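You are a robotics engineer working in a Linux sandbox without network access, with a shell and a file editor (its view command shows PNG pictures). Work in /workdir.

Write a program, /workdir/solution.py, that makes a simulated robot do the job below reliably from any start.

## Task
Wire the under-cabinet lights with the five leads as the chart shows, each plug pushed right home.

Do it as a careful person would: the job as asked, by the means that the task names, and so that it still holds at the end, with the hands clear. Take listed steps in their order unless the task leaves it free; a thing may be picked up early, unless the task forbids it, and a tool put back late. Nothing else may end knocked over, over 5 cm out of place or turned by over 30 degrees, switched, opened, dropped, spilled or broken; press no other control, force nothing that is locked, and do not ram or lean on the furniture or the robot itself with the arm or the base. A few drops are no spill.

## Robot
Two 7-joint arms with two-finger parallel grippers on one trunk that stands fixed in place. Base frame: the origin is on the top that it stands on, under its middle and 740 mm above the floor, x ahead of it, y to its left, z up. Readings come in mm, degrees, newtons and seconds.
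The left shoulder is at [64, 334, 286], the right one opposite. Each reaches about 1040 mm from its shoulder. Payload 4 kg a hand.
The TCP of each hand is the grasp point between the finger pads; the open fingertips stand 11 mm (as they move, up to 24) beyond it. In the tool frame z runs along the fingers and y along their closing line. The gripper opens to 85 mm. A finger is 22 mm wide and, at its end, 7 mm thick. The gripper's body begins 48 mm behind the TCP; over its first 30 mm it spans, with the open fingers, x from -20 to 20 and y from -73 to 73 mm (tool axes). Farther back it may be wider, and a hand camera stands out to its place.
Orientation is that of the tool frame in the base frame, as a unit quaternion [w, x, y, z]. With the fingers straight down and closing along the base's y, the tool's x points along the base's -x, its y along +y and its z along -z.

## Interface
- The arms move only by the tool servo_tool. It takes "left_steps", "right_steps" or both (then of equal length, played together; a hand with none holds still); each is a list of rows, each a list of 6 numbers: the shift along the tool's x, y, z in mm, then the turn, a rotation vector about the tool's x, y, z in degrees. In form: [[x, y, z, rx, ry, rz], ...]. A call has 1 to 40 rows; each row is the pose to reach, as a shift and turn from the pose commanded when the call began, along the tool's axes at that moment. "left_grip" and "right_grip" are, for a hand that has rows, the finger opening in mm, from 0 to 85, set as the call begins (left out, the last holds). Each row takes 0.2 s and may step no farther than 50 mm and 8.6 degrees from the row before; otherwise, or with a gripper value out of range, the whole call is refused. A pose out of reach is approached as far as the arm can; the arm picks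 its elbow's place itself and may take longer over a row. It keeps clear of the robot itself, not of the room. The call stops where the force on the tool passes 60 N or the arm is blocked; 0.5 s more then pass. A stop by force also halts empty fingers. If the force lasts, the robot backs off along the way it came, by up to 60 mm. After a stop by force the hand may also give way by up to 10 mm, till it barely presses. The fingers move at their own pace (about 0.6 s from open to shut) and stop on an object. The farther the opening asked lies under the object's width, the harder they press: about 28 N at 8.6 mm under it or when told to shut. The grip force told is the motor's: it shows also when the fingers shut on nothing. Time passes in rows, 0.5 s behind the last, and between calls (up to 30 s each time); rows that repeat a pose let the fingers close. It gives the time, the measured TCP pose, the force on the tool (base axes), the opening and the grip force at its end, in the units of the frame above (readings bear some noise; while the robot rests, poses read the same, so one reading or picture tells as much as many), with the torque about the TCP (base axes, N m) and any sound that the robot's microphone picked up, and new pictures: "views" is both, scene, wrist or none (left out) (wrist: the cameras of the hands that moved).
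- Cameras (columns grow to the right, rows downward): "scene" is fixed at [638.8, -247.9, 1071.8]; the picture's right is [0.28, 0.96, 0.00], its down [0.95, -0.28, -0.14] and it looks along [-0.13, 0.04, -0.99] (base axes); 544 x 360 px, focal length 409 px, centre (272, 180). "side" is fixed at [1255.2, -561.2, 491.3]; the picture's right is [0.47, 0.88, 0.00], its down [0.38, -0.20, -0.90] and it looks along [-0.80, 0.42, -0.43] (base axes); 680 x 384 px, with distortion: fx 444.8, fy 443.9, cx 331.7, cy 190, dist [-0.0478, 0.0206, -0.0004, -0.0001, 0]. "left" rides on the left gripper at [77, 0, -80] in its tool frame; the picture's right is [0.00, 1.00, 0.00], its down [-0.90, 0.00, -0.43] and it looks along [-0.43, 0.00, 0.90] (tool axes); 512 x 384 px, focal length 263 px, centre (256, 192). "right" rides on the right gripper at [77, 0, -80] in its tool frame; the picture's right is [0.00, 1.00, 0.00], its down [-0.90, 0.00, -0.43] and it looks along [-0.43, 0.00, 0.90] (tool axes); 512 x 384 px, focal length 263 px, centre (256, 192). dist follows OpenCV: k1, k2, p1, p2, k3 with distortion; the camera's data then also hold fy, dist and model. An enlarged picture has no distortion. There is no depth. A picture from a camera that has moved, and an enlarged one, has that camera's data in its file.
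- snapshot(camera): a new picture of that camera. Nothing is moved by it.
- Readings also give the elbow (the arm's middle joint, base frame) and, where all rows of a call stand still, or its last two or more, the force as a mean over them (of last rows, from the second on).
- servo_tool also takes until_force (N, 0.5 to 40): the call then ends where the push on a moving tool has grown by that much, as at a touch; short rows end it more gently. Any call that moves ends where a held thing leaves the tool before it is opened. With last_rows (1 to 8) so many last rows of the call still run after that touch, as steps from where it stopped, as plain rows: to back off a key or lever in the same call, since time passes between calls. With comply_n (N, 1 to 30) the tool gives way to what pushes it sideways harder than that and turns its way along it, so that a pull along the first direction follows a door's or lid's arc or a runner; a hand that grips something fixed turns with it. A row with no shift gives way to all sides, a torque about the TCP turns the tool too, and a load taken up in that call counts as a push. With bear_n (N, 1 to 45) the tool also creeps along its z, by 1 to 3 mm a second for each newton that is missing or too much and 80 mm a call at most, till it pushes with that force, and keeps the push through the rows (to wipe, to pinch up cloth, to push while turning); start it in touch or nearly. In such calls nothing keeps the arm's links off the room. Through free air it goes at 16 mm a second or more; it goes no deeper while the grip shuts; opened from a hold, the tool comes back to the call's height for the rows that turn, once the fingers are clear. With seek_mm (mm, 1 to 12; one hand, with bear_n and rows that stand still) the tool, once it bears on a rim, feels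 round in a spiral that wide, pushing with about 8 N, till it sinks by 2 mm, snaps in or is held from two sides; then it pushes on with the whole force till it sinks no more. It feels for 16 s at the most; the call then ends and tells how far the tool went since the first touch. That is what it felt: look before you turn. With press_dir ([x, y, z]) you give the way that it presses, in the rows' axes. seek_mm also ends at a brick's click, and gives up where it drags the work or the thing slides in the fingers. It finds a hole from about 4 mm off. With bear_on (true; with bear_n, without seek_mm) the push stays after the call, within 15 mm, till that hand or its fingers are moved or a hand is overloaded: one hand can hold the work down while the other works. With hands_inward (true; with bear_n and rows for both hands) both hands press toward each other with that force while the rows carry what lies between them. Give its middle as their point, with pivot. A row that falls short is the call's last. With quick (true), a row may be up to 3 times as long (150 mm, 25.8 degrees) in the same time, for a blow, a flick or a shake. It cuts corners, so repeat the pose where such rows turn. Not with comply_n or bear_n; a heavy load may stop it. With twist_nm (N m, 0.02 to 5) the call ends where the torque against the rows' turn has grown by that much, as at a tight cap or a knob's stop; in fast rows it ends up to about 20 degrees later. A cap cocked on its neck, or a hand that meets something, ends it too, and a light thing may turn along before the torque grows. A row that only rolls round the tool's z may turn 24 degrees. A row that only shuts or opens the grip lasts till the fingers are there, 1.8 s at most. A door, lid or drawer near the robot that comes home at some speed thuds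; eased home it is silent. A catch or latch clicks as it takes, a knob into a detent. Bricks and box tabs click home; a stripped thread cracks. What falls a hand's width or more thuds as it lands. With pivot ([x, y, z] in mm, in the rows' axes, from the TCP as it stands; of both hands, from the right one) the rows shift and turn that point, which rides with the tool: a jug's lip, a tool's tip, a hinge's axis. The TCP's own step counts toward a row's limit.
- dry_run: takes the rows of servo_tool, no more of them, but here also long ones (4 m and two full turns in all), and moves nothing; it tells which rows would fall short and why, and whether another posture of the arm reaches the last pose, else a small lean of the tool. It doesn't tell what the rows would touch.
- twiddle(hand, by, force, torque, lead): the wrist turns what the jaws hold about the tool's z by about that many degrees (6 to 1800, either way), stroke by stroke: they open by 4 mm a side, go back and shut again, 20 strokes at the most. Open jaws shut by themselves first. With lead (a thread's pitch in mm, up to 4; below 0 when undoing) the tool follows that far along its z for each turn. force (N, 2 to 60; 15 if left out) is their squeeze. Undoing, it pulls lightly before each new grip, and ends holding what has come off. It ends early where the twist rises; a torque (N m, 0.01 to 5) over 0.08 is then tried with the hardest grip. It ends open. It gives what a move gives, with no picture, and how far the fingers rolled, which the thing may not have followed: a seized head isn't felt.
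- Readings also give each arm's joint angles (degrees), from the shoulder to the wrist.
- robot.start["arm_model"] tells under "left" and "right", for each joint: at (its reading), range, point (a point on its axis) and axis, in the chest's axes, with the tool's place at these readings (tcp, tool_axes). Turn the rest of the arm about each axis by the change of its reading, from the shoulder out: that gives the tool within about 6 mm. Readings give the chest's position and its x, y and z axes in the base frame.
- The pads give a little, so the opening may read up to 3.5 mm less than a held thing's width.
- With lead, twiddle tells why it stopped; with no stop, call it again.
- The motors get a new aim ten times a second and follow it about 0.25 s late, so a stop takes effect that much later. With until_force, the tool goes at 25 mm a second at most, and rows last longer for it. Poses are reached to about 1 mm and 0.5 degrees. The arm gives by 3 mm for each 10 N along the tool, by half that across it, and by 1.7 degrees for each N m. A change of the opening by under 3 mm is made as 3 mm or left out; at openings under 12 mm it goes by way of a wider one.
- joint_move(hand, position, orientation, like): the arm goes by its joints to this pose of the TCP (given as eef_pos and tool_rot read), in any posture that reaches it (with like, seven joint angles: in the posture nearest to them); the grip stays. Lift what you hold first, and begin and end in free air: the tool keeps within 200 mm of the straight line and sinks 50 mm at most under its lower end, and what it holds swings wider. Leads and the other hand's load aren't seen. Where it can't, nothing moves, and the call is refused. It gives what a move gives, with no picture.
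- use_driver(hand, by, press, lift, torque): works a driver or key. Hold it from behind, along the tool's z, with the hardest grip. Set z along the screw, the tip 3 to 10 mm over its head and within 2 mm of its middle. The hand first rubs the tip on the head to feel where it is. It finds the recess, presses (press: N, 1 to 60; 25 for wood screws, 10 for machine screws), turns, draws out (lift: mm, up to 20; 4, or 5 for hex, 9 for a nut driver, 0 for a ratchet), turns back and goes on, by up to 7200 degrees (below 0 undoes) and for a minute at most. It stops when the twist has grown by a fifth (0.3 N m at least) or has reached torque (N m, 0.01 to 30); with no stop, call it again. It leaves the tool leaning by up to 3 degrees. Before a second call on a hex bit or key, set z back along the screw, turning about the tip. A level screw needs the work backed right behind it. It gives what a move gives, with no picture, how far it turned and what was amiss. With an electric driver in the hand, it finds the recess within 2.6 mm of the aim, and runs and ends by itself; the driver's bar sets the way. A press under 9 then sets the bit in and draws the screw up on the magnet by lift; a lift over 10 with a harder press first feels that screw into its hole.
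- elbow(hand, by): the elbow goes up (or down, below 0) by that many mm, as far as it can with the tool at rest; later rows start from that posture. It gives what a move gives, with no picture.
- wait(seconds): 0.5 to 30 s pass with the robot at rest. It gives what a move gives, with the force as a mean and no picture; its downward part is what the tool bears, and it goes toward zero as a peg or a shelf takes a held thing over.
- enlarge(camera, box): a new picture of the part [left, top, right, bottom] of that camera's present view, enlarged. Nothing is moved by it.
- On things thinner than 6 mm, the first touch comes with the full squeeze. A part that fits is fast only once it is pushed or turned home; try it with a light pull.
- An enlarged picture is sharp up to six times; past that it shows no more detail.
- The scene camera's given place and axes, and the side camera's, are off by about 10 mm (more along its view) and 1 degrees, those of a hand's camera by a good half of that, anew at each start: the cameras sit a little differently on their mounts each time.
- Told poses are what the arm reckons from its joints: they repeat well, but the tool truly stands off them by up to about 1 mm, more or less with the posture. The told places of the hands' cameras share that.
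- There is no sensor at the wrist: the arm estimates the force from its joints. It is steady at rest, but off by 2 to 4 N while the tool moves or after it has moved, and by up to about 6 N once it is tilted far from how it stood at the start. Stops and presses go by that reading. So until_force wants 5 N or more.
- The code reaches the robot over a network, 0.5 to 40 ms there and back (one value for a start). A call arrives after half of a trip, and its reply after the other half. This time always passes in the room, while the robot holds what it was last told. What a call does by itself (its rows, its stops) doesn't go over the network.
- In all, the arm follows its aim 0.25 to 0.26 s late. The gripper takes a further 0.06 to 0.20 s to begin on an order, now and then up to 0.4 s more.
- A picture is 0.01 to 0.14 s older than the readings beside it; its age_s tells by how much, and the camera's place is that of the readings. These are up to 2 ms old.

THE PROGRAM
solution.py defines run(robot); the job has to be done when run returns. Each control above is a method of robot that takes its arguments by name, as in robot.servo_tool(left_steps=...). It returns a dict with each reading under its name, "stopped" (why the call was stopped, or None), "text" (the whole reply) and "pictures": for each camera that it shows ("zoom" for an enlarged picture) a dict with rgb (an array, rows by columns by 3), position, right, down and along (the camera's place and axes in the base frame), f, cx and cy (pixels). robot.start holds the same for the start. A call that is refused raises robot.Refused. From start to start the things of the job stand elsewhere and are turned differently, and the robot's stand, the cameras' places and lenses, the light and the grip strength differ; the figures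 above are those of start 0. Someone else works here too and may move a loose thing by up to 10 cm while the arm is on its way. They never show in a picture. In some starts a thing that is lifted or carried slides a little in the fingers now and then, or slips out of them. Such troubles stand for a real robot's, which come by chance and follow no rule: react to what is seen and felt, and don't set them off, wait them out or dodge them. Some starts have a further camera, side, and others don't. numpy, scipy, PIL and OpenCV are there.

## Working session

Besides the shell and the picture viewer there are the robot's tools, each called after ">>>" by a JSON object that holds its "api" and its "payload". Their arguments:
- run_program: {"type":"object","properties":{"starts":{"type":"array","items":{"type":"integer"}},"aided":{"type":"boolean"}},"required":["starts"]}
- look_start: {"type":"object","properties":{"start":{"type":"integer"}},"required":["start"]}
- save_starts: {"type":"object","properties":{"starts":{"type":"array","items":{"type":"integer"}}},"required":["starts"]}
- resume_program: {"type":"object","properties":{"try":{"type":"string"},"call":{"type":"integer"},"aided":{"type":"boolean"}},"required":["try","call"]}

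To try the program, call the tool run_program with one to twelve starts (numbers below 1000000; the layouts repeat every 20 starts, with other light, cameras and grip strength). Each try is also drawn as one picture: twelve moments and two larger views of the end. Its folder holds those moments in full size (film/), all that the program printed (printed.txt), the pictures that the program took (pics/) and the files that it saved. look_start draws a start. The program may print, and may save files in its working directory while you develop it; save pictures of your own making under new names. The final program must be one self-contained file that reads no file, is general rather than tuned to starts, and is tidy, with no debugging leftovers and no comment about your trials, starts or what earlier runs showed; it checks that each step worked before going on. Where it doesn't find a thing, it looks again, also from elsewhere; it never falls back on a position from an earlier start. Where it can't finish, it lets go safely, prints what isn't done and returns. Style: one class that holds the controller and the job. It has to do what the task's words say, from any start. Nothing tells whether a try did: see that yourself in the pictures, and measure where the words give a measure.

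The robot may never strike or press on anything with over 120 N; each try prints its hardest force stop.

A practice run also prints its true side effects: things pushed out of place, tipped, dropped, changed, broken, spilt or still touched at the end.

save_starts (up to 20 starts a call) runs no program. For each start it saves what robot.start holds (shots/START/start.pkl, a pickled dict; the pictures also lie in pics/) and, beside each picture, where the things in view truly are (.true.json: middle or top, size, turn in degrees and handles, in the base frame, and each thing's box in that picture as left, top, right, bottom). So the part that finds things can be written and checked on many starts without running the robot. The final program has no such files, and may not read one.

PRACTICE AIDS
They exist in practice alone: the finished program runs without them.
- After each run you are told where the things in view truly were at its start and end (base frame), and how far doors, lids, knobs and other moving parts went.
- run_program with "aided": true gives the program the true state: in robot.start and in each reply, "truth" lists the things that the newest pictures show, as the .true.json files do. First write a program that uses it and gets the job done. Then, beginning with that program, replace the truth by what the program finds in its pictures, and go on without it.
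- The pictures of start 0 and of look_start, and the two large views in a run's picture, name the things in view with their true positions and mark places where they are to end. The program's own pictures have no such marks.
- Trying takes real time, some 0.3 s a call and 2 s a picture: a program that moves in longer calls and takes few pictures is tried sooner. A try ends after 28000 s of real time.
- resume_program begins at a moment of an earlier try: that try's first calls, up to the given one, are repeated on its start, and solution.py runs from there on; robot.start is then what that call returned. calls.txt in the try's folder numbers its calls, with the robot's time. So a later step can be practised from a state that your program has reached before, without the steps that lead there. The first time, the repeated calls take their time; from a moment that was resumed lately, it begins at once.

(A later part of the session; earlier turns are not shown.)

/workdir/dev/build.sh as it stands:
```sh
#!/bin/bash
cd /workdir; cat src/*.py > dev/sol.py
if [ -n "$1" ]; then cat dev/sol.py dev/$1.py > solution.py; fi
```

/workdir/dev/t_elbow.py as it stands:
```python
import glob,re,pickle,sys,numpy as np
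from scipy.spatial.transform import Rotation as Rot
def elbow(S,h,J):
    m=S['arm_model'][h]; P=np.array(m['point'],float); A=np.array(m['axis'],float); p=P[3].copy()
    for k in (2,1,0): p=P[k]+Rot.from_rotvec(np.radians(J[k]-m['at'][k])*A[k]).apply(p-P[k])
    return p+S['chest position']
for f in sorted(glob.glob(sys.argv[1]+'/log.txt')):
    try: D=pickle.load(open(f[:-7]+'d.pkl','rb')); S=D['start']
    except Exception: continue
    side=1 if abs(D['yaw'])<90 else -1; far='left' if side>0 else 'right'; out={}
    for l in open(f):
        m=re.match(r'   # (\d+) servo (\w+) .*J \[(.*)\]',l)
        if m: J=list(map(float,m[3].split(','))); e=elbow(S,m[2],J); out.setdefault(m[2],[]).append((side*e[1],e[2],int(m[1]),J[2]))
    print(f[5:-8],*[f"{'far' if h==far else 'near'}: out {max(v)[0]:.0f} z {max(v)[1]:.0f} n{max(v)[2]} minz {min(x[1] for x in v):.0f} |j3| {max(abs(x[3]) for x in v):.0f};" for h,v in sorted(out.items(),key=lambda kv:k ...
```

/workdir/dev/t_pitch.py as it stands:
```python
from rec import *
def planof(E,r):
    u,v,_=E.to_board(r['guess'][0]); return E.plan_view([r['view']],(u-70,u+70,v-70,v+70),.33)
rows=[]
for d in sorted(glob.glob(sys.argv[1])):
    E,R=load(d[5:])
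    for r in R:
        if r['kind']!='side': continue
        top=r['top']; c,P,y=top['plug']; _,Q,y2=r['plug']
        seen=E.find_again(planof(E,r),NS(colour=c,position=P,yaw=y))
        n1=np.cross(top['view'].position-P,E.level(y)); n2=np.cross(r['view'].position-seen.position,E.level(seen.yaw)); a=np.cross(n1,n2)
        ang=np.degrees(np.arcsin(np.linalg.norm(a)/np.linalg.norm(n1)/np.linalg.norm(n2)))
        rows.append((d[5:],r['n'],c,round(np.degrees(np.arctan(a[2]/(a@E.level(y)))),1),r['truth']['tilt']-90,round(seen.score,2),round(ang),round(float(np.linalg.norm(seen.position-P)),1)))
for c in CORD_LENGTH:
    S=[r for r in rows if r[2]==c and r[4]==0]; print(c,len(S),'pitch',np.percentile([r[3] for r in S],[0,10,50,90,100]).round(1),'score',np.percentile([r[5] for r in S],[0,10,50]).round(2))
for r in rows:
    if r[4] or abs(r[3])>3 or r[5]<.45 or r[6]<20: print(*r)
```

```bash
cd /workdir && for r in runs/037_*; do echo $r; grep '^PITCH\|^AGAIN' $r/log.txt | awk '/^PITCH/{printf "%s/%s%s ",$3,$5,($7=="True"?"":"(no look)")} /^AGAIN/{printf "[again %s %s] ",$3,$4}'; echo; grep '^GAP' $r/log.txt | awk '{printf "%s:%s ",$2,$3}'; echo; grep '^NOTE' $r/log.txt | cut -c1-170; grep -c 'leant\|blocked' $r/log.txt; done; python3 dev/t_elbow.py 'runs/037*'; python3 dev/t_pitch.py 'runs/037_*'; dev/build.sh x_final && cp solution.py dev/final_v31.py && cp -r src src_v31 && awk 'length>110' solution.py | wc -l && diff dev/final_v30.py solution.py | grep '^[<>]' | grep '^>' | cut -c3-
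```

```text
runs/037_start106
0.0/0 0.0/0 0.0/0 0.0/0 0.0/0 0.0/0 0.0/0 0.0/0 0.0/0 0.0/0 
3:-0.1 2:0.1 4:0.2 6:0.1 8:-0.1 7:0.4 5:-0.1 9:-0.2 1:0.1 0:-0.2 1:-0.0 2:0.0 3:-0.0 4:0.1 5:-0.0 6:0.0 7:0.5 8:-0.2 9:-0.2 
NOTE elbow [133.0, -13.0, 104.0, 92.0, 13.0, 84.0, 150.0] ['right hand out of reach, approached as far as the arm can: row 1']
NOTE joint_move [31.0, 19.0, 0.0, 71.0, 0.0, 91.0, 0.0] []
0
runs/037_start48
0.0/0 0.0/0 0.0/0 0.0/0 0.0/0 0.0/0 0.0/0 0.0/0 0.0/0 0.0/0 
7:0.0 6:0.1 3:-0.1 2:0.1 4:-0.1 8:-0.1 1:0.1 0:-0.2 9:-0.1 0:-0.1 1:0.0 2:0.1 3:0.1 4:-0.3 5:-0.0 6:0.1 7:-0.0 8:0.1 9:-0.1 
0
runs/037_start51
0.0/0 0.0/0 0.0/0 0.0/0 0.0/0 0.0/0 0.0/0 0.0/0 0.0/0 -11.2/-12 
0:0.3 1:0.3 6:0.1 7:-0.2 8:0.1 4:0.2 5:0.1 9:0.1 3:-0.1 0:0.2 1:0.2 2:-0.1 3:-0.2 4:-0.2 5:-0.1 6:-0.0 7:-0.2 8:-0.1 9:0.3 
NOTE joint_move [11.0, 19.0, 1.0, 70.0, -0.0, 91.0, 1.0] []
0
runs/037_start63
0.0/0 0.0/0 0.0/0 0.0/0 0.0/0 -5.4/-3 0.0/0 0.0/0 0.0/0 0.0/0 
1:0.7 0:-0.1 6:0.1 7:-0.0 8:-0.2 4:0.3 2:-0.1 5:0.1 9:-0.1 0:-0.2 1:0.6 2:-0.2 3:-0.1 4:0.2 5:0.1 6:-0.4 7:-0.3 8:-0.2 9:-0.0 
0
037_start106 far: out 428 z 687 n2 minz 489 |j3| 145; near: out 25 z 433 n451 minz 407 |j3| 52;
037_start48 far: out 308 z 691 n359 minz 436 |j3| 16; near: out -123 z 596 n233 minz 349 |j3| 63;
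037_start51 far: out 269 z 690 n28 minz 427 |j3| 24; near: out -131 z 576 n318 minz 406 |j3| 133;
037_start63 far: out 264 z 690 n418 minz 413 |j3| 29; near: out -141 z 587 n484 minz 429 |j3| 51;
red 8 pitch [ 0. -0. -0.  0.  0.] score [0.73 0.79 0.9 ]
black 7 pitch [-3.2 -3.2 -1.7 -1.4 -1.3] score [0.7  0.71 0.72]
white 23 pitch [-3.8 -3.  -1.8 -0.3  0. ] score [0.48 0.51 0.6 ]
037_start106 43 black -3.2 0 0.71 28 0.9
037_start48 39 white -3.2 0 0.57 29 0.4
037_start48 124 black -3.2 0 0.7 28 0.7
037_start51 420 black -13.4 -12 0.69 31 1.1
037_start63 207 white -3.1 0 0.58 30 0.2
037_start63 262 white -6.5 -3 0.5 30 0.3
037_start63 302 black -3.1 0 0.78 29 0.7
037_start63 349 white -3.8 0 0.61 22 0.7
0
from scipy.ndimage import gaussian_filter1d
# The step aside for a second look at a plug, the least pitch that this look can tell, and the
# factor by which the fit of a level outline overrates it.
SIDE_STEP, LEAST_PITCH, OVERRATING = 100.0, 4.0, 1.2

# Pushing home, and the gaps that a plug may leave: at first sight, and when pushed again.
HOME_GAP, PUSHED_GAP, CREEP = 0.8, 1.5, 0.4

# The gap that the outline of a flush plug seems to leave; a white one merges with its box.
FLUSH_GAP = {"red": 0.6, "black": 0.5, "white": 1.7}
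    def raise_elbow(self, hand):
        """Lift an elbow that has swung far out of its arm's upright plane."""
        across = self.level(self.arm_coordinates(hand, self.measured(hand))[1] + 90)
        if abs((self.state[hand + "_elbow"] - self.arm[hand].shoulder) @ across) > 120:
            with contextlib.suppress(self.robot.Refused):
                self.state = self.robot.elbow(hand=hand, by=300)
            self.command[hand] = self.measured(hand)

        """Take a hand up and away from the leads, but keep it and its elbow off the wall."""
            if hand == self.bench_hands()[1]:
                self.raise_elbow(hand)
            views=views, shown=shown, bench=bench & shown, tint=self.tints(contrast),
    def hold_of(self, pose, position, yaw, pitch=0.0):
        ahead = pose[1].T @ self.frame(yaw, pitch)[:, 0] * (1, 0, 1)
        height = (EDGE_RADIUS + (HALF_WIDTH - EDGE_RADIUS) * (roll + np.sqrt(1 - roll ** 2))
                  + (BODY_END - EDGE_RADIUS / 2) * abs(np.sin(np.radians(pitch))))
    def look_from(self, hand, pose, position):
        """A fine plan view round a place, taken with the hand at this pose."""
        self.travel(hand, pose, grip=OPEN)
        u, v, _ = self.to_board(position)
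        return self.plan_view([self.look_at(hand, position, 2.2)], (u - 70, u + 70, v - 70, v + 70), 0.33)

                return self.look_from(hand, pose, position)
    def pitch_of(self, hand, plug, plan):
        """How steeply a plug's pin rises, by a second look from aside; its cord may hold its tail up.

        Each view puts the plug's axis in a plane through the camera, and the two planes meet in it.
        """
        step = SIDE_STEP * self.level(plug.yaw + 90)
        step *= np.copysign(1, step @ (self.arm[hand].shoulder - plug.position))
        for pose in (self.shifted(self.command[hand], step), self.shifted(self.command[hand], -step)):
            if self.reachable(hand, pose) and self.feasible(hand, [pose]):
                break
        else:
            return 0.0
        aside = self.look_from(hand, pose, plug.position)
        seen = self.find_again(aside, plug)
        axis = np.cross(np.cross(plan.position - plug.position, self.level(plug.yaw)),
                        np.cross(aside.position - seen.position, self.level(seen.yaw)))
        pitch = np.degrees(np.arctan(axis[2] / (axis @ self.level(plug.yaw)))) / OVERRATING
        telling = seen.score > CLOSE_SCORE and self.miss(hand, pose)[0] < SIDE_STEP / 5
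        return pitch if telling and abs(pitch) > LEAST_PITCH else 0.0

        """Grip a lying plug, press it on the bench and lift it; after a jam, mind how it is pitched."""
        pitch = self.pitch_of(hand, plug, plan) if self.tries["jammed", plug.colour] else 0.0
        if self.holds_plug(hand) and not pitch:
                                    hold=self.hold_of(pressed, plug.position, plug.yaw, pitch),
        self.tries["jammed", self.held.plug.colour] += 1
    def face_of(self, view, socket):
        """The v at which a close view shows the front of a socket's box, by the box's lower edge."""
        us, vs = SOCKET_U[socket] + np.r_[-22:-10, 11:23], np.arange(-3.0, 4.0, 0.1)
        rgb, _ = self.rectify(view, self.from_board(self.grid(us, vs, BOARD_TOP)))
        blue = np.median(np.log(rgb[..., 2] + 8), axis=1)
        return vs[np.argmax(gaussian_filter1d(blue, 4, order=1))]

        plan = self.look_down(hand, plug.position, self.inward)
        seen = self.find_again(plan, plug)
        u, v, _ = self.to_board(seen.position)
        if seen.score < PLUG_SCORE or abs(u - self.to_board(plug.position)[0]) > 4:
            return None
        return self.face_of(plan.views[0], socket) - v - BODY_END - FLUSH_GAP[plug.colour]
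        limit = max(HOME_GAP, self.home_gaps.pop(socket, 0.0) + CREEP)
            limit = PUSHED_GAP
            if self.tries["pushing", socket] < 3:
                self.tries["pushing", socket] += 1
                self.push_again(socket, gap)
                gap = self.seat_gap(socket)
```

```bash
cd /workdir && ls && wc solution.py && diff solution.py dev/final_v31.py && echo same && python3 -c "import ast;ast.parse(open('solution.py').read())"
```

```text
dev
pics
runs
set
shots
solution.py
src
src_v14
src_v20
src_v26
src_v28
src_v29
src_v30
src_v31
start0
v
 1791 10734 94962 solution.py
same
```

>>> {"api": "run_program", "payload": {"starts": [700011,711019,722008,733006,744000,755001,766002,777003,788004,799005]}}

```text
start 700011: the program ran to its end; ended at 730 s after 516 calls; force stops 0; side effects: none; picture: runs/038_start700011/film.png
truly, at the start (base frame, mm): red lead middle [399.0, -335.0, 4.0]; red plug middle [337.0, -268.0, 7.0], turned 27.0 degrees; red plug middle [383.0, -245.0, 7.0], turned 27.0 degrees; black lead middle [431.0, -355.0, 3.0]; black plug middle [443.0, -264.0, 7.0], turned -23.0 degrees; black plug middle [491.0, -286.0, 7.0], turned -24.0 degrees; white lead middle [499.0, -246.0, 3.0]; white plug middle [434.0, -160.0, 7.0], turned -2.0 degrees; white plug middle [486.0, -162.0, 7.0], turned -2.0 degrees; white lead middle [740.0, -307.0, 3.0]; white plug middle [673.0, -228.0, 7.0], turned 26.0 degrees; white plug middle [720.0, -205.0, 7.0], turned 26.0 degrees; white lead middle [787.0, -376.0, 3.0]; white plug middle [782.0, -272.0, 7.0], turned -12.0 degrees; white plug middle [833.0, -283.0, 7.0], turned -12.0 degrees; wiring chart middle [465.0, 306.0, 133.0], turned 0.0 degrees
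truly, at the end (base frame, mm): red lead middle [337.0, -207.0, 16.0]; red plug middle [300.0, -122.0, 33.0], turned 0.0 degrees; red plug middle [365.0, -122.0, 33.0], turned 0.0 degrees; black lead middle [439.0, -208.0, 18.0]; black plug middle [409.0, -122.0, 33.0], turned 0.0 degrees; black plug middle [466.0, -122.0, 33.0], turned 0.0 degrees; white lead middle [623.0, -202.0, 21.0]; white plug middle [506.0, -122.0, 33.0], turned 0.0 degrees; white plug middle [725.0, -122.0, 33.0], turned -1.0 degrees; white lead middle [632.0, -221.0, 16.0]; white plug middle [596.0, -122.0, 33.0], turned 0.0 degrees; white plug middle [665.0, -122.0, 33.0], turned 0.0 degrees; white lead middle [667.0, -202.0, 23.0]; white plug middle [551.0, -122.0, 33.0], turned 0.0 degrees; white plug middle [785.0, -122.0, 33.0], turned 0.0 degrees; wiring chart middle [465.0, 306.0, 133.0], turned 0.0 degrees
Setback: the fingers don't get down.
Setback: something lies too close to the black plug.
Setback: something lies too close to the black plug.
All five leads are in, and each plug is home.

start 711019: the program ran to its end; ended at 612 s after 410 calls; force stops 0; side effects: none; picture: runs/038_start711019/film.png
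truly, at the start (base frame, mm): red lead middle [294.0, -356.0, 3.0]; red plug middle [235.0, -286.0, 7.0], turned 23.0 degrees; red plug middle [283.0, -266.0, 7.0], turned 23.0 degrees; black lead middle [398.0, -282.0, 3.0]; black plug middle [418.0, -192.0, 7.0], turned -29.0 degrees; black plug middle [463.0, -217.0, 7.0], turned -29.0 degrees; white lead middle [627.0, -294.0, 4.0]; white plug middle [547.0, -226.0, 7.0], turned 36.0 degrees; white plug middle [590.0, -196.0, 7.0], turned 35.0 degrees; white lead middle [691.0, -264.0, 4.0]; white plug middle [691.0, -160.0, 7.0], turned -15.0 degrees; white plug middle [742.0, -172.0, 7.0], turned -14.0 degrees; white lead middle [846.0, -362.0, 3.0]; white plug middle [837.0, -259.0, 7.0], turned -10.0 degrees; white plug middle [888.0, -267.0, 7.0], turned -10.0 degrees; wiring chart middle [473.0, 316.0, 133.0], turned 4.0 degrees
truly, at the end (base frame, mm): red lead middle [333.0, -208.0, 18.0]; red plug middle [300.0, -122.0, 33.0], turned 0.0 degrees; red plug middle [365.0, -122.0, 33.0], turned 0.0 degrees; black lead middle [438.0, -208.0, 18.0]; black plug middle [409.0, -122.0, 33.0], turned 0.0 degrees; black plug middle [466.0, -122.0, 33.0], turned 0.0 degrees; white lead middle [633.0, -221.0, 16.0]; white plug middle [596.0, -122.0, 33.0], turned 0.0 degrees; white plug middle [665.0, -122.0, 33.0], turned 0.0 degrees; white lead middle [615.0, -205.0, 20.0]; white plug middle [506.0, -122.0, 33.0], turned 1.0 degrees; white plug middle [725.0, -122.0, 33.0], turned 0.0 degrees; white lead middle [668.0, -202.0, 22.0]; white plug middle [551.0, -122.0, 33.0], turned 0.0 degrees; white plug middle [785.0, -122.0, 33.0], turned 0.0 degrees; wiring chart middle [473.0, 316.0, 133.0], turned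 4.0 degrees
All five leads are in, and each plug is home.

start 722008: the program ran to its end; ended at 696 s after 466 calls; force stops 0; side effects: none; picture: runs/038_start722008/film.png
truly, at the start (base frame, mm): red lead middle [280.0, -357.0, 3.0]; red plug middle [249.0, -271.0, 7.0], turned 3.0 degrees; red plug middle [301.0, -268.0, 7.0], turned 3.0 degrees; black lead middle [431.0, -287.0, 3.0]; black plug middle [378.0, -212.0, 7.0], turned 19.0 degrees; black plug middle [427.0, -196.0, 7.0], turned 19.0 degrees; white lead middle [579.0, -267.0, 3.0]; white plug middle [579.0, -163.0, 7.0], turned -14.0 degrees; white plug middle [629.0, -176.0, 7.0], turned -14.0 degrees; white lead middle [715.0, -274.0, 3.0]; white plug middle [719.0, -170.0, 7.0], turned -17.0 degrees; white plug middle [769.0, -186.0, 7.0], turned -17.0 degrees; white lead middle [903.0, -241.0, 3.0]; white plug middle [861.0, -146.0, 7.0], turned 10.0 degrees; white plug middle [912.0, -138.0, 7.0], turned 10.0 degrees; wiring chart middle [511.0, 313.0, 133.0], turned 4.0 degrees
truly, at the end (base frame, mm): red lead middle [333.0, -208.0, 18.0]; red plug middle [300.0, -122.0, 33.0], turned 0.0 degrees; red plug middle [365.0, -122.0, 33.0], turned 0.0 degrees; black lead middle [438.0, -208.0, 18.0]; black plug middle [409.0, -122.0, 33.0], turned 0.0 degrees; black plug middle [466.0, -122.0, 33.0], turned 0.0 degrees; white lead middle [629.0, -221.0, 16.0]; white plug middle [596.0, -122.0, 33.0], turned 0.0 degrees; white plug middle [665.0, -122.0, 33.0], turned 0.0 degrees; white lead middle [615.0, -206.0, 21.0]; white plug middle [506.0, -122.0, 33.0], turned 1.0 degrees; white plug middle [725.0, -123.0, 34.0], turned 0.0 degrees; white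 lead middle [668.0, -202.0, 23.0]; white plug middle [551.0, -122.0, 33.0], turned 0.0 degrees; white plug middle [785.0, -122.0, 33.0], turned 0.0 degrees; wiring chart middle [511.0, 313.0, 133.0], turned 4.0 degrees
All five leads are in, and each plug is home.

start 733006: the program ran to its end; ended at 657 s after 432 calls; force stops 0; side effects: none; picture: runs/038_start733006/film.png
truly, at the start (base frame, mm): red lead middle [745.0, -302.0, 3.0]; red plug middle [680.0, -366.0, 7.0], turned 118.0 degrees; red plug middle [656.0, -320.0, 7.0], turned 118.0 degrees; black lead middle [655.0, -184.0, 3.0]; black plug middle [598.0, -256.0, 7.0], turned 125.0 degrees; black plug middle [568.0, -213.0, 7.0], turned 125.0 degrees; white lead middle [524.0, -38.0, 3.0]; white plug middle [472.0, -129.0, 7.0], turned 136.0 degrees; white plug middle [435.0, -92.0, 7.0], turned 136.0 degrees; white lead middle [427.0, 63.0, 3.0]; white plug middle [361.0, -17.0, 7.0], turned 125.0 degrees; white plug middle [331.0, 26.0, 7.0], turned 125.0 degrees; white lead middle [269.0, 179.0, 3.0]; white plug middle [245.0, 78.0, 7.0], turned 152.0 degrees; white plug middle [199.0, 102.0, 7.0], turned 152.0 degrees; wiring chart middle [233.0, -572.0, 133.0], turned 140.0 degrees
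truly, at the end (base frame, mm): red lead middle [619.0, -254.0, 18.0]; red plug middle [581.0, -338.0, 33.0], turned 135.0 degrees; red plug middle [536.0, -292.0, 33.0], turned 135.0 degrees; black lead middle [545.0, -179.0, 18.0]; black plug middle [504.0, -261.0, 33.0], turned 135.0 degrees; black plug middle [464.0, -220.0, 33.0], turned 135.0 degrees; white lead middle [418.0, -56.0, 20.0]; white plug middle [436.0, -192.0, 33.0], turned 135.0 degrees; white plug middle [281.0, -37.0, 32.0], turned 135.0 degrees; white lead middle [418.0, -36.0, 14.0]; white plug middle [372.0, -128.0, 33.0], turned 135.0 degrees; white plug middle [323.0, -80.0, 33.0], turned 135.0 degrees; white lead middle [378.0, -22.0, 22.0]; white plug middle [404.0, -160.0, 33.0], turned 135.0 degrees; white plug middle [238.0, 5.0, 33.0], turned 135.0 degrees; wiring chart middle [233.0, -572.0, 133.0], turned 140.0 degrees
All five leads are in, and each plug is home.

start 744000: the program ran to its end; ended at 600 s after 412 calls; force stops 0; side effects: none; picture: runs/038_start744000/film.png
truly, at the start (base frame, mm): red lead middle [216.0, -248.0, 3.0]; red plug middle [199.0, -158.0, 7.0], turned -6.0 degrees; red plug middle [251.0, -163.0, 7.0], turned -6.0 degrees; black lead middle [395.0, -314.0, 3.0]; black plug middle [412.0, -224.0, 7.0], turned -27.0 degrees; black plug middle [458.0, -248.0, 7.0], turned -27.0 degrees; white lead middle [538.0, -254.0, 3.0]; white plug middle [562.0, -152.0, 7.0], turned -28.0 degrees; white plug middle [608.0, -177.0, 7.0], turned -28.0 degrees; white lead middle [627.0, -351.0, 3.0]; white plug middle [595.0, -252.0, 7.0], turned 3.0 degrees; white plug middle [647.0, -249.0, 7.0], turned 3.0 degrees; white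 lead middle [726.0, -380.0, 2.0]; white plug middle [760.0, -281.0, 7.0], turned -34.0 degrees; white plug middle [803.0, -310.0, 7.0], turned -34.0 degrees; wiring chart middle [555.0, 297.0, 133.0], turned -3.0 degrees
truly, at the end (base frame, mm): red lead middle [333.0, -208.0, 18.0]; red plug middle [300.0, -122.0, 33.0], turned 0.0 degrees; red plug middle [365.0, -122.0, 33.0], turned 0.0 degrees; black lead middle [438.0, -208.0, 18.0]; black plug middle [409.0, -122.0, 33.0], turned 0.0 degrees; black plug middle [466.0, -122.0, 33.0], turned 0.0 degrees; white lead middle [635.0, -221.0, 16.0]; white plug middle [596.0, -122.0, 33.0], turned 0.0 degrees; white plug middle [665.0, -122.0, 33.0], turned 0.0 degrees; white lead middle [615.0, -206.0, 22.0]; white plug middle [506.0, -122.0, 33.0], turned 0.0 degrees; white plug middle [725.0, -122.0, 33.0], turned -1.0 degrees; white lead middle [667.0, -202.0, 24.0]; white plug middle [551.0, -122.0, 33.0], turned 0.0 degrees; white plug middle [785.0, -122.0, 33.0], turned 0.0 degrees; wiring chart middle [555.0, 297.0, 133.0], turned -3.0 degrees
All five leads are in, and each plug is home.

start 755001: the program ran to its end; ended at 585 s after 408 calls; force stops 0; side effects: none; picture: runs/038_start755001/film.png
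truly, at the start (base frame, mm): red lead middle [290.0, -267.0, 3.0]; red plug middle [237.0, -193.0, 7.0], turned 19.0 degrees; red plug middle [287.0, -176.0, 7.0], turned 19.0 degrees; black lead middle [366.0, -289.0, 3.0]; black plug middle [377.0, -198.0, 7.0], turned -23.0 degrees; black plug middle [425.0, -219.0, 7.0], turned -23.0 degrees; white lead middle [634.0, -259.0, 3.0]; white plug middle [566.0, -180.0, 7.0], turned 25.0 degrees; white plug middle [613.0, -157.0, 7.0], turned 25.0 degrees; white lead middle [666.0, -288.0, 4.0]; white plug middle [663.0, -182.0, 7.0], turned -12.0 degrees; white plug middle [714.0, -197.0, 7.0], turned -14.0 degrees; white lead middle [899.0, -340.0, 3.0]; white plug middle [833.0, -259.0, 7.0], turned 24.0 degrees; white plug middle [881.0, -237.0, 7.0], turned 24.0 degrees; wiring chart middle [488.0, 330.0, 133.0], turned -1.0 degrees
truly, at the end (base frame, mm): red lead middle [332.0, -208.0, 18.0]; red plug middle [300.0, -122.0, 33.0], turned 0.0 degrees; red plug middle [365.0, -122.0, 33.0], turned 0.0 degrees; black lead middle [438.0, -208.0, 18.0]; black plug middle [409.0, -122.0, 33.0], turned 0.0 degrees; black plug middle [466.0, -122.0, 33.0], turned 0.0 degrees; white lead middle [633.0, -221.0, 16.0]; white plug middle [596.0, -122.0, 33.0], turned 0.0 degrees; white plug middle [665.0, -122.0, 33.0], turned 0.0 degrees; white lead middle [615.0, -206.0, 21.0]; white plug middle [506.0, -122.0, 33.0], turned 0.0 degrees; white plug middle [725.0, -122.0, 33.0], turned -1.0 degrees; white lead middle [667.0, -202.0, 23.0]; white plug middle [551.0, -122.0, 33.0], turned 0.0 degrees; white plug middle [785.0, -122.0, 33.0], turned 0.0 degrees; wiring chart middle [488.0, 330.0, 133.0], turned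 -1.0 degrees
All five leads are in, and each plug is home.

start 766002: the program ran to its end; ended at 592 s after 406 calls; force stops 0; side effects: none; picture: runs/038_start766002/film.png
truly, at the start (base frame, mm): red lead middle [331.0, -333.0, 3.0]; red plug middle [272.0, -263.0, 7.0], turned 23.0 degrees; red plug middle [320.0, -242.0, 7.0], turned 23.0 degrees; black lead middle [367.0, -251.0, 3.0]; black plug middle [316.0, -175.0, 7.0], turned 17.0 degrees; black plug middle [366.0, -160.0, 7.0], turned 17.0 degrees; white lead middle [502.0, -292.0, 3.0]; white plug middle [456.0, -199.0, 7.0], turned 12.0 degrees; white plug middle [507.0, -189.0, 7.0], turned 12.0 degrees; white lead middle [628.0, -262.0, 3.0]; white plug middle [642.0, -159.0, 7.0], turned -23.0 degrees; white plug middle [690.0, -179.0, 7.0], turned -23.0 degrees; white lead middle [812.0, -341.0, 3.0]; white plug middle [794.0, -239.0, 7.0], turned -5.0 degrees; white plug middle [846.0, -243.0, 7.0], turned -5.0 degrees; wiring chart middle [563.0, 298.0, 133.0], turned -4.0 degrees
truly, at the end (base frame, mm): red lead middle [333.0, -208.0, 18.0]; red plug middle [300.0, -122.0, 33.0], turned 0.0 degrees; red plug middle [365.0, -122.0, 33.0], turned 0.0 degrees; black lead middle [438.0, -208.0, 18.0]; black plug middle [409.0, -122.0, 33.0], turned 0.0 degrees; black plug middle [466.0, -122.0, 33.0], turned 0.0 degrees; white lead middle [616.0, -206.0, 21.0]; white plug middle [506.0, -122.0, 33.0], turned 1.0 degrees; white plug middle [725.0, -122.0, 33.0], turned 0.0 degrees; white lead middle [632.0, -221.0, 16.0]; white plug middle [596.0, -122.0, 33.0], turned 0.0 degrees; white plug middle [665.0, -122.0, 33.0], turned 0.0 degrees; white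 lead middle [667.0, -202.0, 23.0]; white plug middle [551.0, -122.0, 33.0], turned 0.0 degrees; white plug middle [785.0, -122.0, 33.0], turned 0.0 degrees; wiring chart middle [563.0, 298.0, 133.0], turned -4.0 degrees
All five leads are in, and each plug is home.

start 777003: the program ran to its end; ended at 624 s after 434 calls; force stops 0; side effects: none; picture: runs/038_start777003/film.png
truly, at the start (base frame, mm): red lead middle [753.0, 323.0, 3.0]; red plug middle [745.0, 232.0, 7.0], turned 158.0 degrees; red plug middle [697.0, 252.0, 7.0], turned 158.0 degrees; black lead middle [532.0, 314.0, 3.0]; black plug middle [569.0, 230.0, 7.0], turned -173.0 degrees; black plug middle [518.0, 223.0, 7.0], turned -172.0 degrees; white lead middle [508.0, 254.0, 4.0]; white plug middle [523.0, 150.0, 7.0], turned 173.0 degrees; white plug middle [471.0, 157.0, 7.0], turned 173.0 degrees; white lead middle [274.0, 263.0, 3.0]; white plug middle [327.0, 177.0, 7.0], turned -157.0 degrees; white plug middle [279.0, 157.0, 7.0], turned -157.0 degrees; white lead middle [214.0, 357.0, 3.0]; white plug middle [232.0, 254.0, 7.0], turned 175.0 degrees; white plug middle [180.0, 259.0, 7.0], turned 175.0 degrees; wiring chart middle [602.0, -296.0, 133.0], turned -178.0 degrees
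truly, at the end (base frame, mm): red lead middle [668.0, 208.0, 18.0]; red plug middle [700.0, 122.0, 33.0], turned 180.0 degrees; red plug middle [635.0, 122.0, 33.0], turned 180.0 degrees; black lead middle [562.0, 208.0, 18.0]; black plug middle [591.0, 122.0, 33.0], turned 180.0 degrees; black plug middle [534.0, 122.0, 33.0], turned 180.0 degrees; white lead middle [385.0, 206.0, 21.0]; white plug middle [494.0, 122.0, 34.0], turned -179.0 degrees; white plug middle [275.0, 122.0, 33.0], turned 179.0 degrees; white lead middle [381.0, 220.0, 16.0]; white plug middle [404.0, 122.0, 33.0], turned 180.0 degrees; white plug middle [335.0, 122.0, 33.0], turned 180.0 degrees; white lead middle [333.0, 202.0, 23.0]; white plug middle [449.0, 122.0, 33.0], turned -180.0 degrees; white plug middle [215.0, 122.0, 33.0], turned 180.0 degrees; wiring chart middle [602.0, -296.0, 133.0], turned -178.0 degrees
Setback: something lies too close to the black plug.
All five leads are in, and each plug is home.

start 788004: the program ran to its end; ended at 572 s after 409 calls; force stops 0; side effects: none; picture: runs/038_start788004/film.png
truly, at the start (base frame, mm): red lead middle [252.0, -264.0, 3.0]; red plug middle [237.0, -174.0, 7.0], turned -8.0 degrees; red plug middle [289.0, -180.0, 7.0], turned -8.0 degrees; black lead middle [363.0, -243.0, 3.0]; black plug middle [366.0, -151.0, 7.0], turned -19.0 degrees; black plug middle [416.0, -168.0, 7.0], turned -19.0 degrees; white lead middle [540.0, -277.0, 4.0]; white plug middle [452.0, -227.0, 7.0], turned 37.0 degrees; white plug middle [512.0, -166.0, 7.0], turned 23.0 degrees; white lead middle [564.0, -250.0, 3.0]; white plug middle [598.0, -152.0, 7.0], turned -35.0 degrees; white plug middle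 [642.0, -181.0, 7.0], turned -31.0 degrees; white lead middle [810.0, -259.0, 3.0]; white plug middle [793.0, -157.0, 7.0], turned -6.0 degrees; white plug middle [845.0, -162.0, 7.0], turned -6.0 degrees; wiring chart middle [426.0, 310.0, 133.0], turned 6.0 degrees
truly, at the end (base frame, mm): red lead middle [333.0, -208.0, 18.0]; red plug middle [300.0, -122.0, 33.0], turned 0.0 degrees; red plug middle [365.0, -122.0, 33.0], turned 0.0 degrees; black lead middle [438.0, -208.0, 18.0]; black plug middle [409.0, -122.0, 33.0], turned 0.0 degrees; black plug middle [466.0, -122.0, 33.0], turned 0.0 degrees; white lead middle [616.0, -206.0, 21.0]; white plug middle [506.0, -122.0, 33.0], turned 0.0 degrees; white plug middle [725.0, -122.0, 33.0], turned 0.0 degrees; white lead middle [631.0, -221.0, 16.0]; white plug middle [596.0, -122.0, 33.0], turned 0.0 degrees; white plug middle [665.0, -122.0, 33.0], turned 0.0 degrees; white lead middle [667.0, -202.0, 23.0]; white plug middle [551.0, -122.0, 33.0], turned 0.0 degrees; white plug middle [785.0, -122.0, 33.0], turned 0.0 degrees; wiring chart middle [426.0, 310.0, 133.0], turned 6.0 degrees
All five leads are in, and each plug is home.

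start 799005: the program ran to its end; ended at 600 s after 410 calls; force stops 0; side effects: none; picture: runs/038_start799005/film.png
truly, at the start (base frame, mm): red lead middle [210.0, -336.0, 3.0]; red plug middle [231.0, -247.0, 7.0], turned -30.0 degrees; red plug middle [276.0, -273.0, 7.0], turned -30.0 degrees; black lead middle [353.0, -283.0, 3.0]; black plug middle [343.0, -192.0, 7.0], turned -11.0 degrees; black plug middle [394.0, -202.0, 7.0], turned -11.0 degrees; white lead middle [628.0, -279.0, 3.0]; white plug middle [571.0, -192.0, 7.0], turned 19.0 degrees; white plug middle [620.0, -175.0, 7.0], turned 19.0 degrees; white lead middle [700.0, -278.0, 3.0]; white plug middle [682.0, -176.0, 7.0], turned -5.0 degrees; white plug middle [734.0, -180.0, 7.0], turned -5.0 degrees; white lead middle [778.0, -258.0, 3.0]; white plug middle [803.0, -157.0, 7.0], turned -28.0 degrees; white plug middle [848.0, -181.0, 7.0], turned -28.0 degrees; wiring chart middle [528.0, 296.0, 133.0], turned 0.0 degrees
truly, at the end (base frame, mm): red lead middle [332.0, -208.0, 18.0]; red plug middle [300.0, -122.0, 33.0], turned 0.0 degrees; red plug middle [365.0, -122.0, 33.0], turned 0.0 degrees; black lead middle [438.0, -208.0, 18.0]; black plug middle [409.0, -122.0, 33.0], turned 0.0 degrees; black plug middle [466.0, -122.0, 33.0], turned 0.0 degrees; white lead middle [632.0, -221.0, 16.0]; white plug middle [596.0, -122.0, 33.0], turned 0.0 degrees; white plug middle [665.0, -122.0, 33.0], turned 0.0 degrees; white lead middle [615.0, -206.0, 21.0]; white plug middle [506.0, -122.0, 33.0], turned 0.0 degrees; white plug middle [725.0, -122.0, 33.0], turned 0.0 degrees; white lead middle [667.0, -202.0, 23.0]; white plug middle [551.0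, -122.0, 33.0], turned 0.0 degrees; white plug middle [785.0, -122.0, 33.0], turned 0.0 degrees; wiring chart middle [528.0, 296.0, 133.0], turned 0.0 degrees
All five leads are in, and each plug is home.
```

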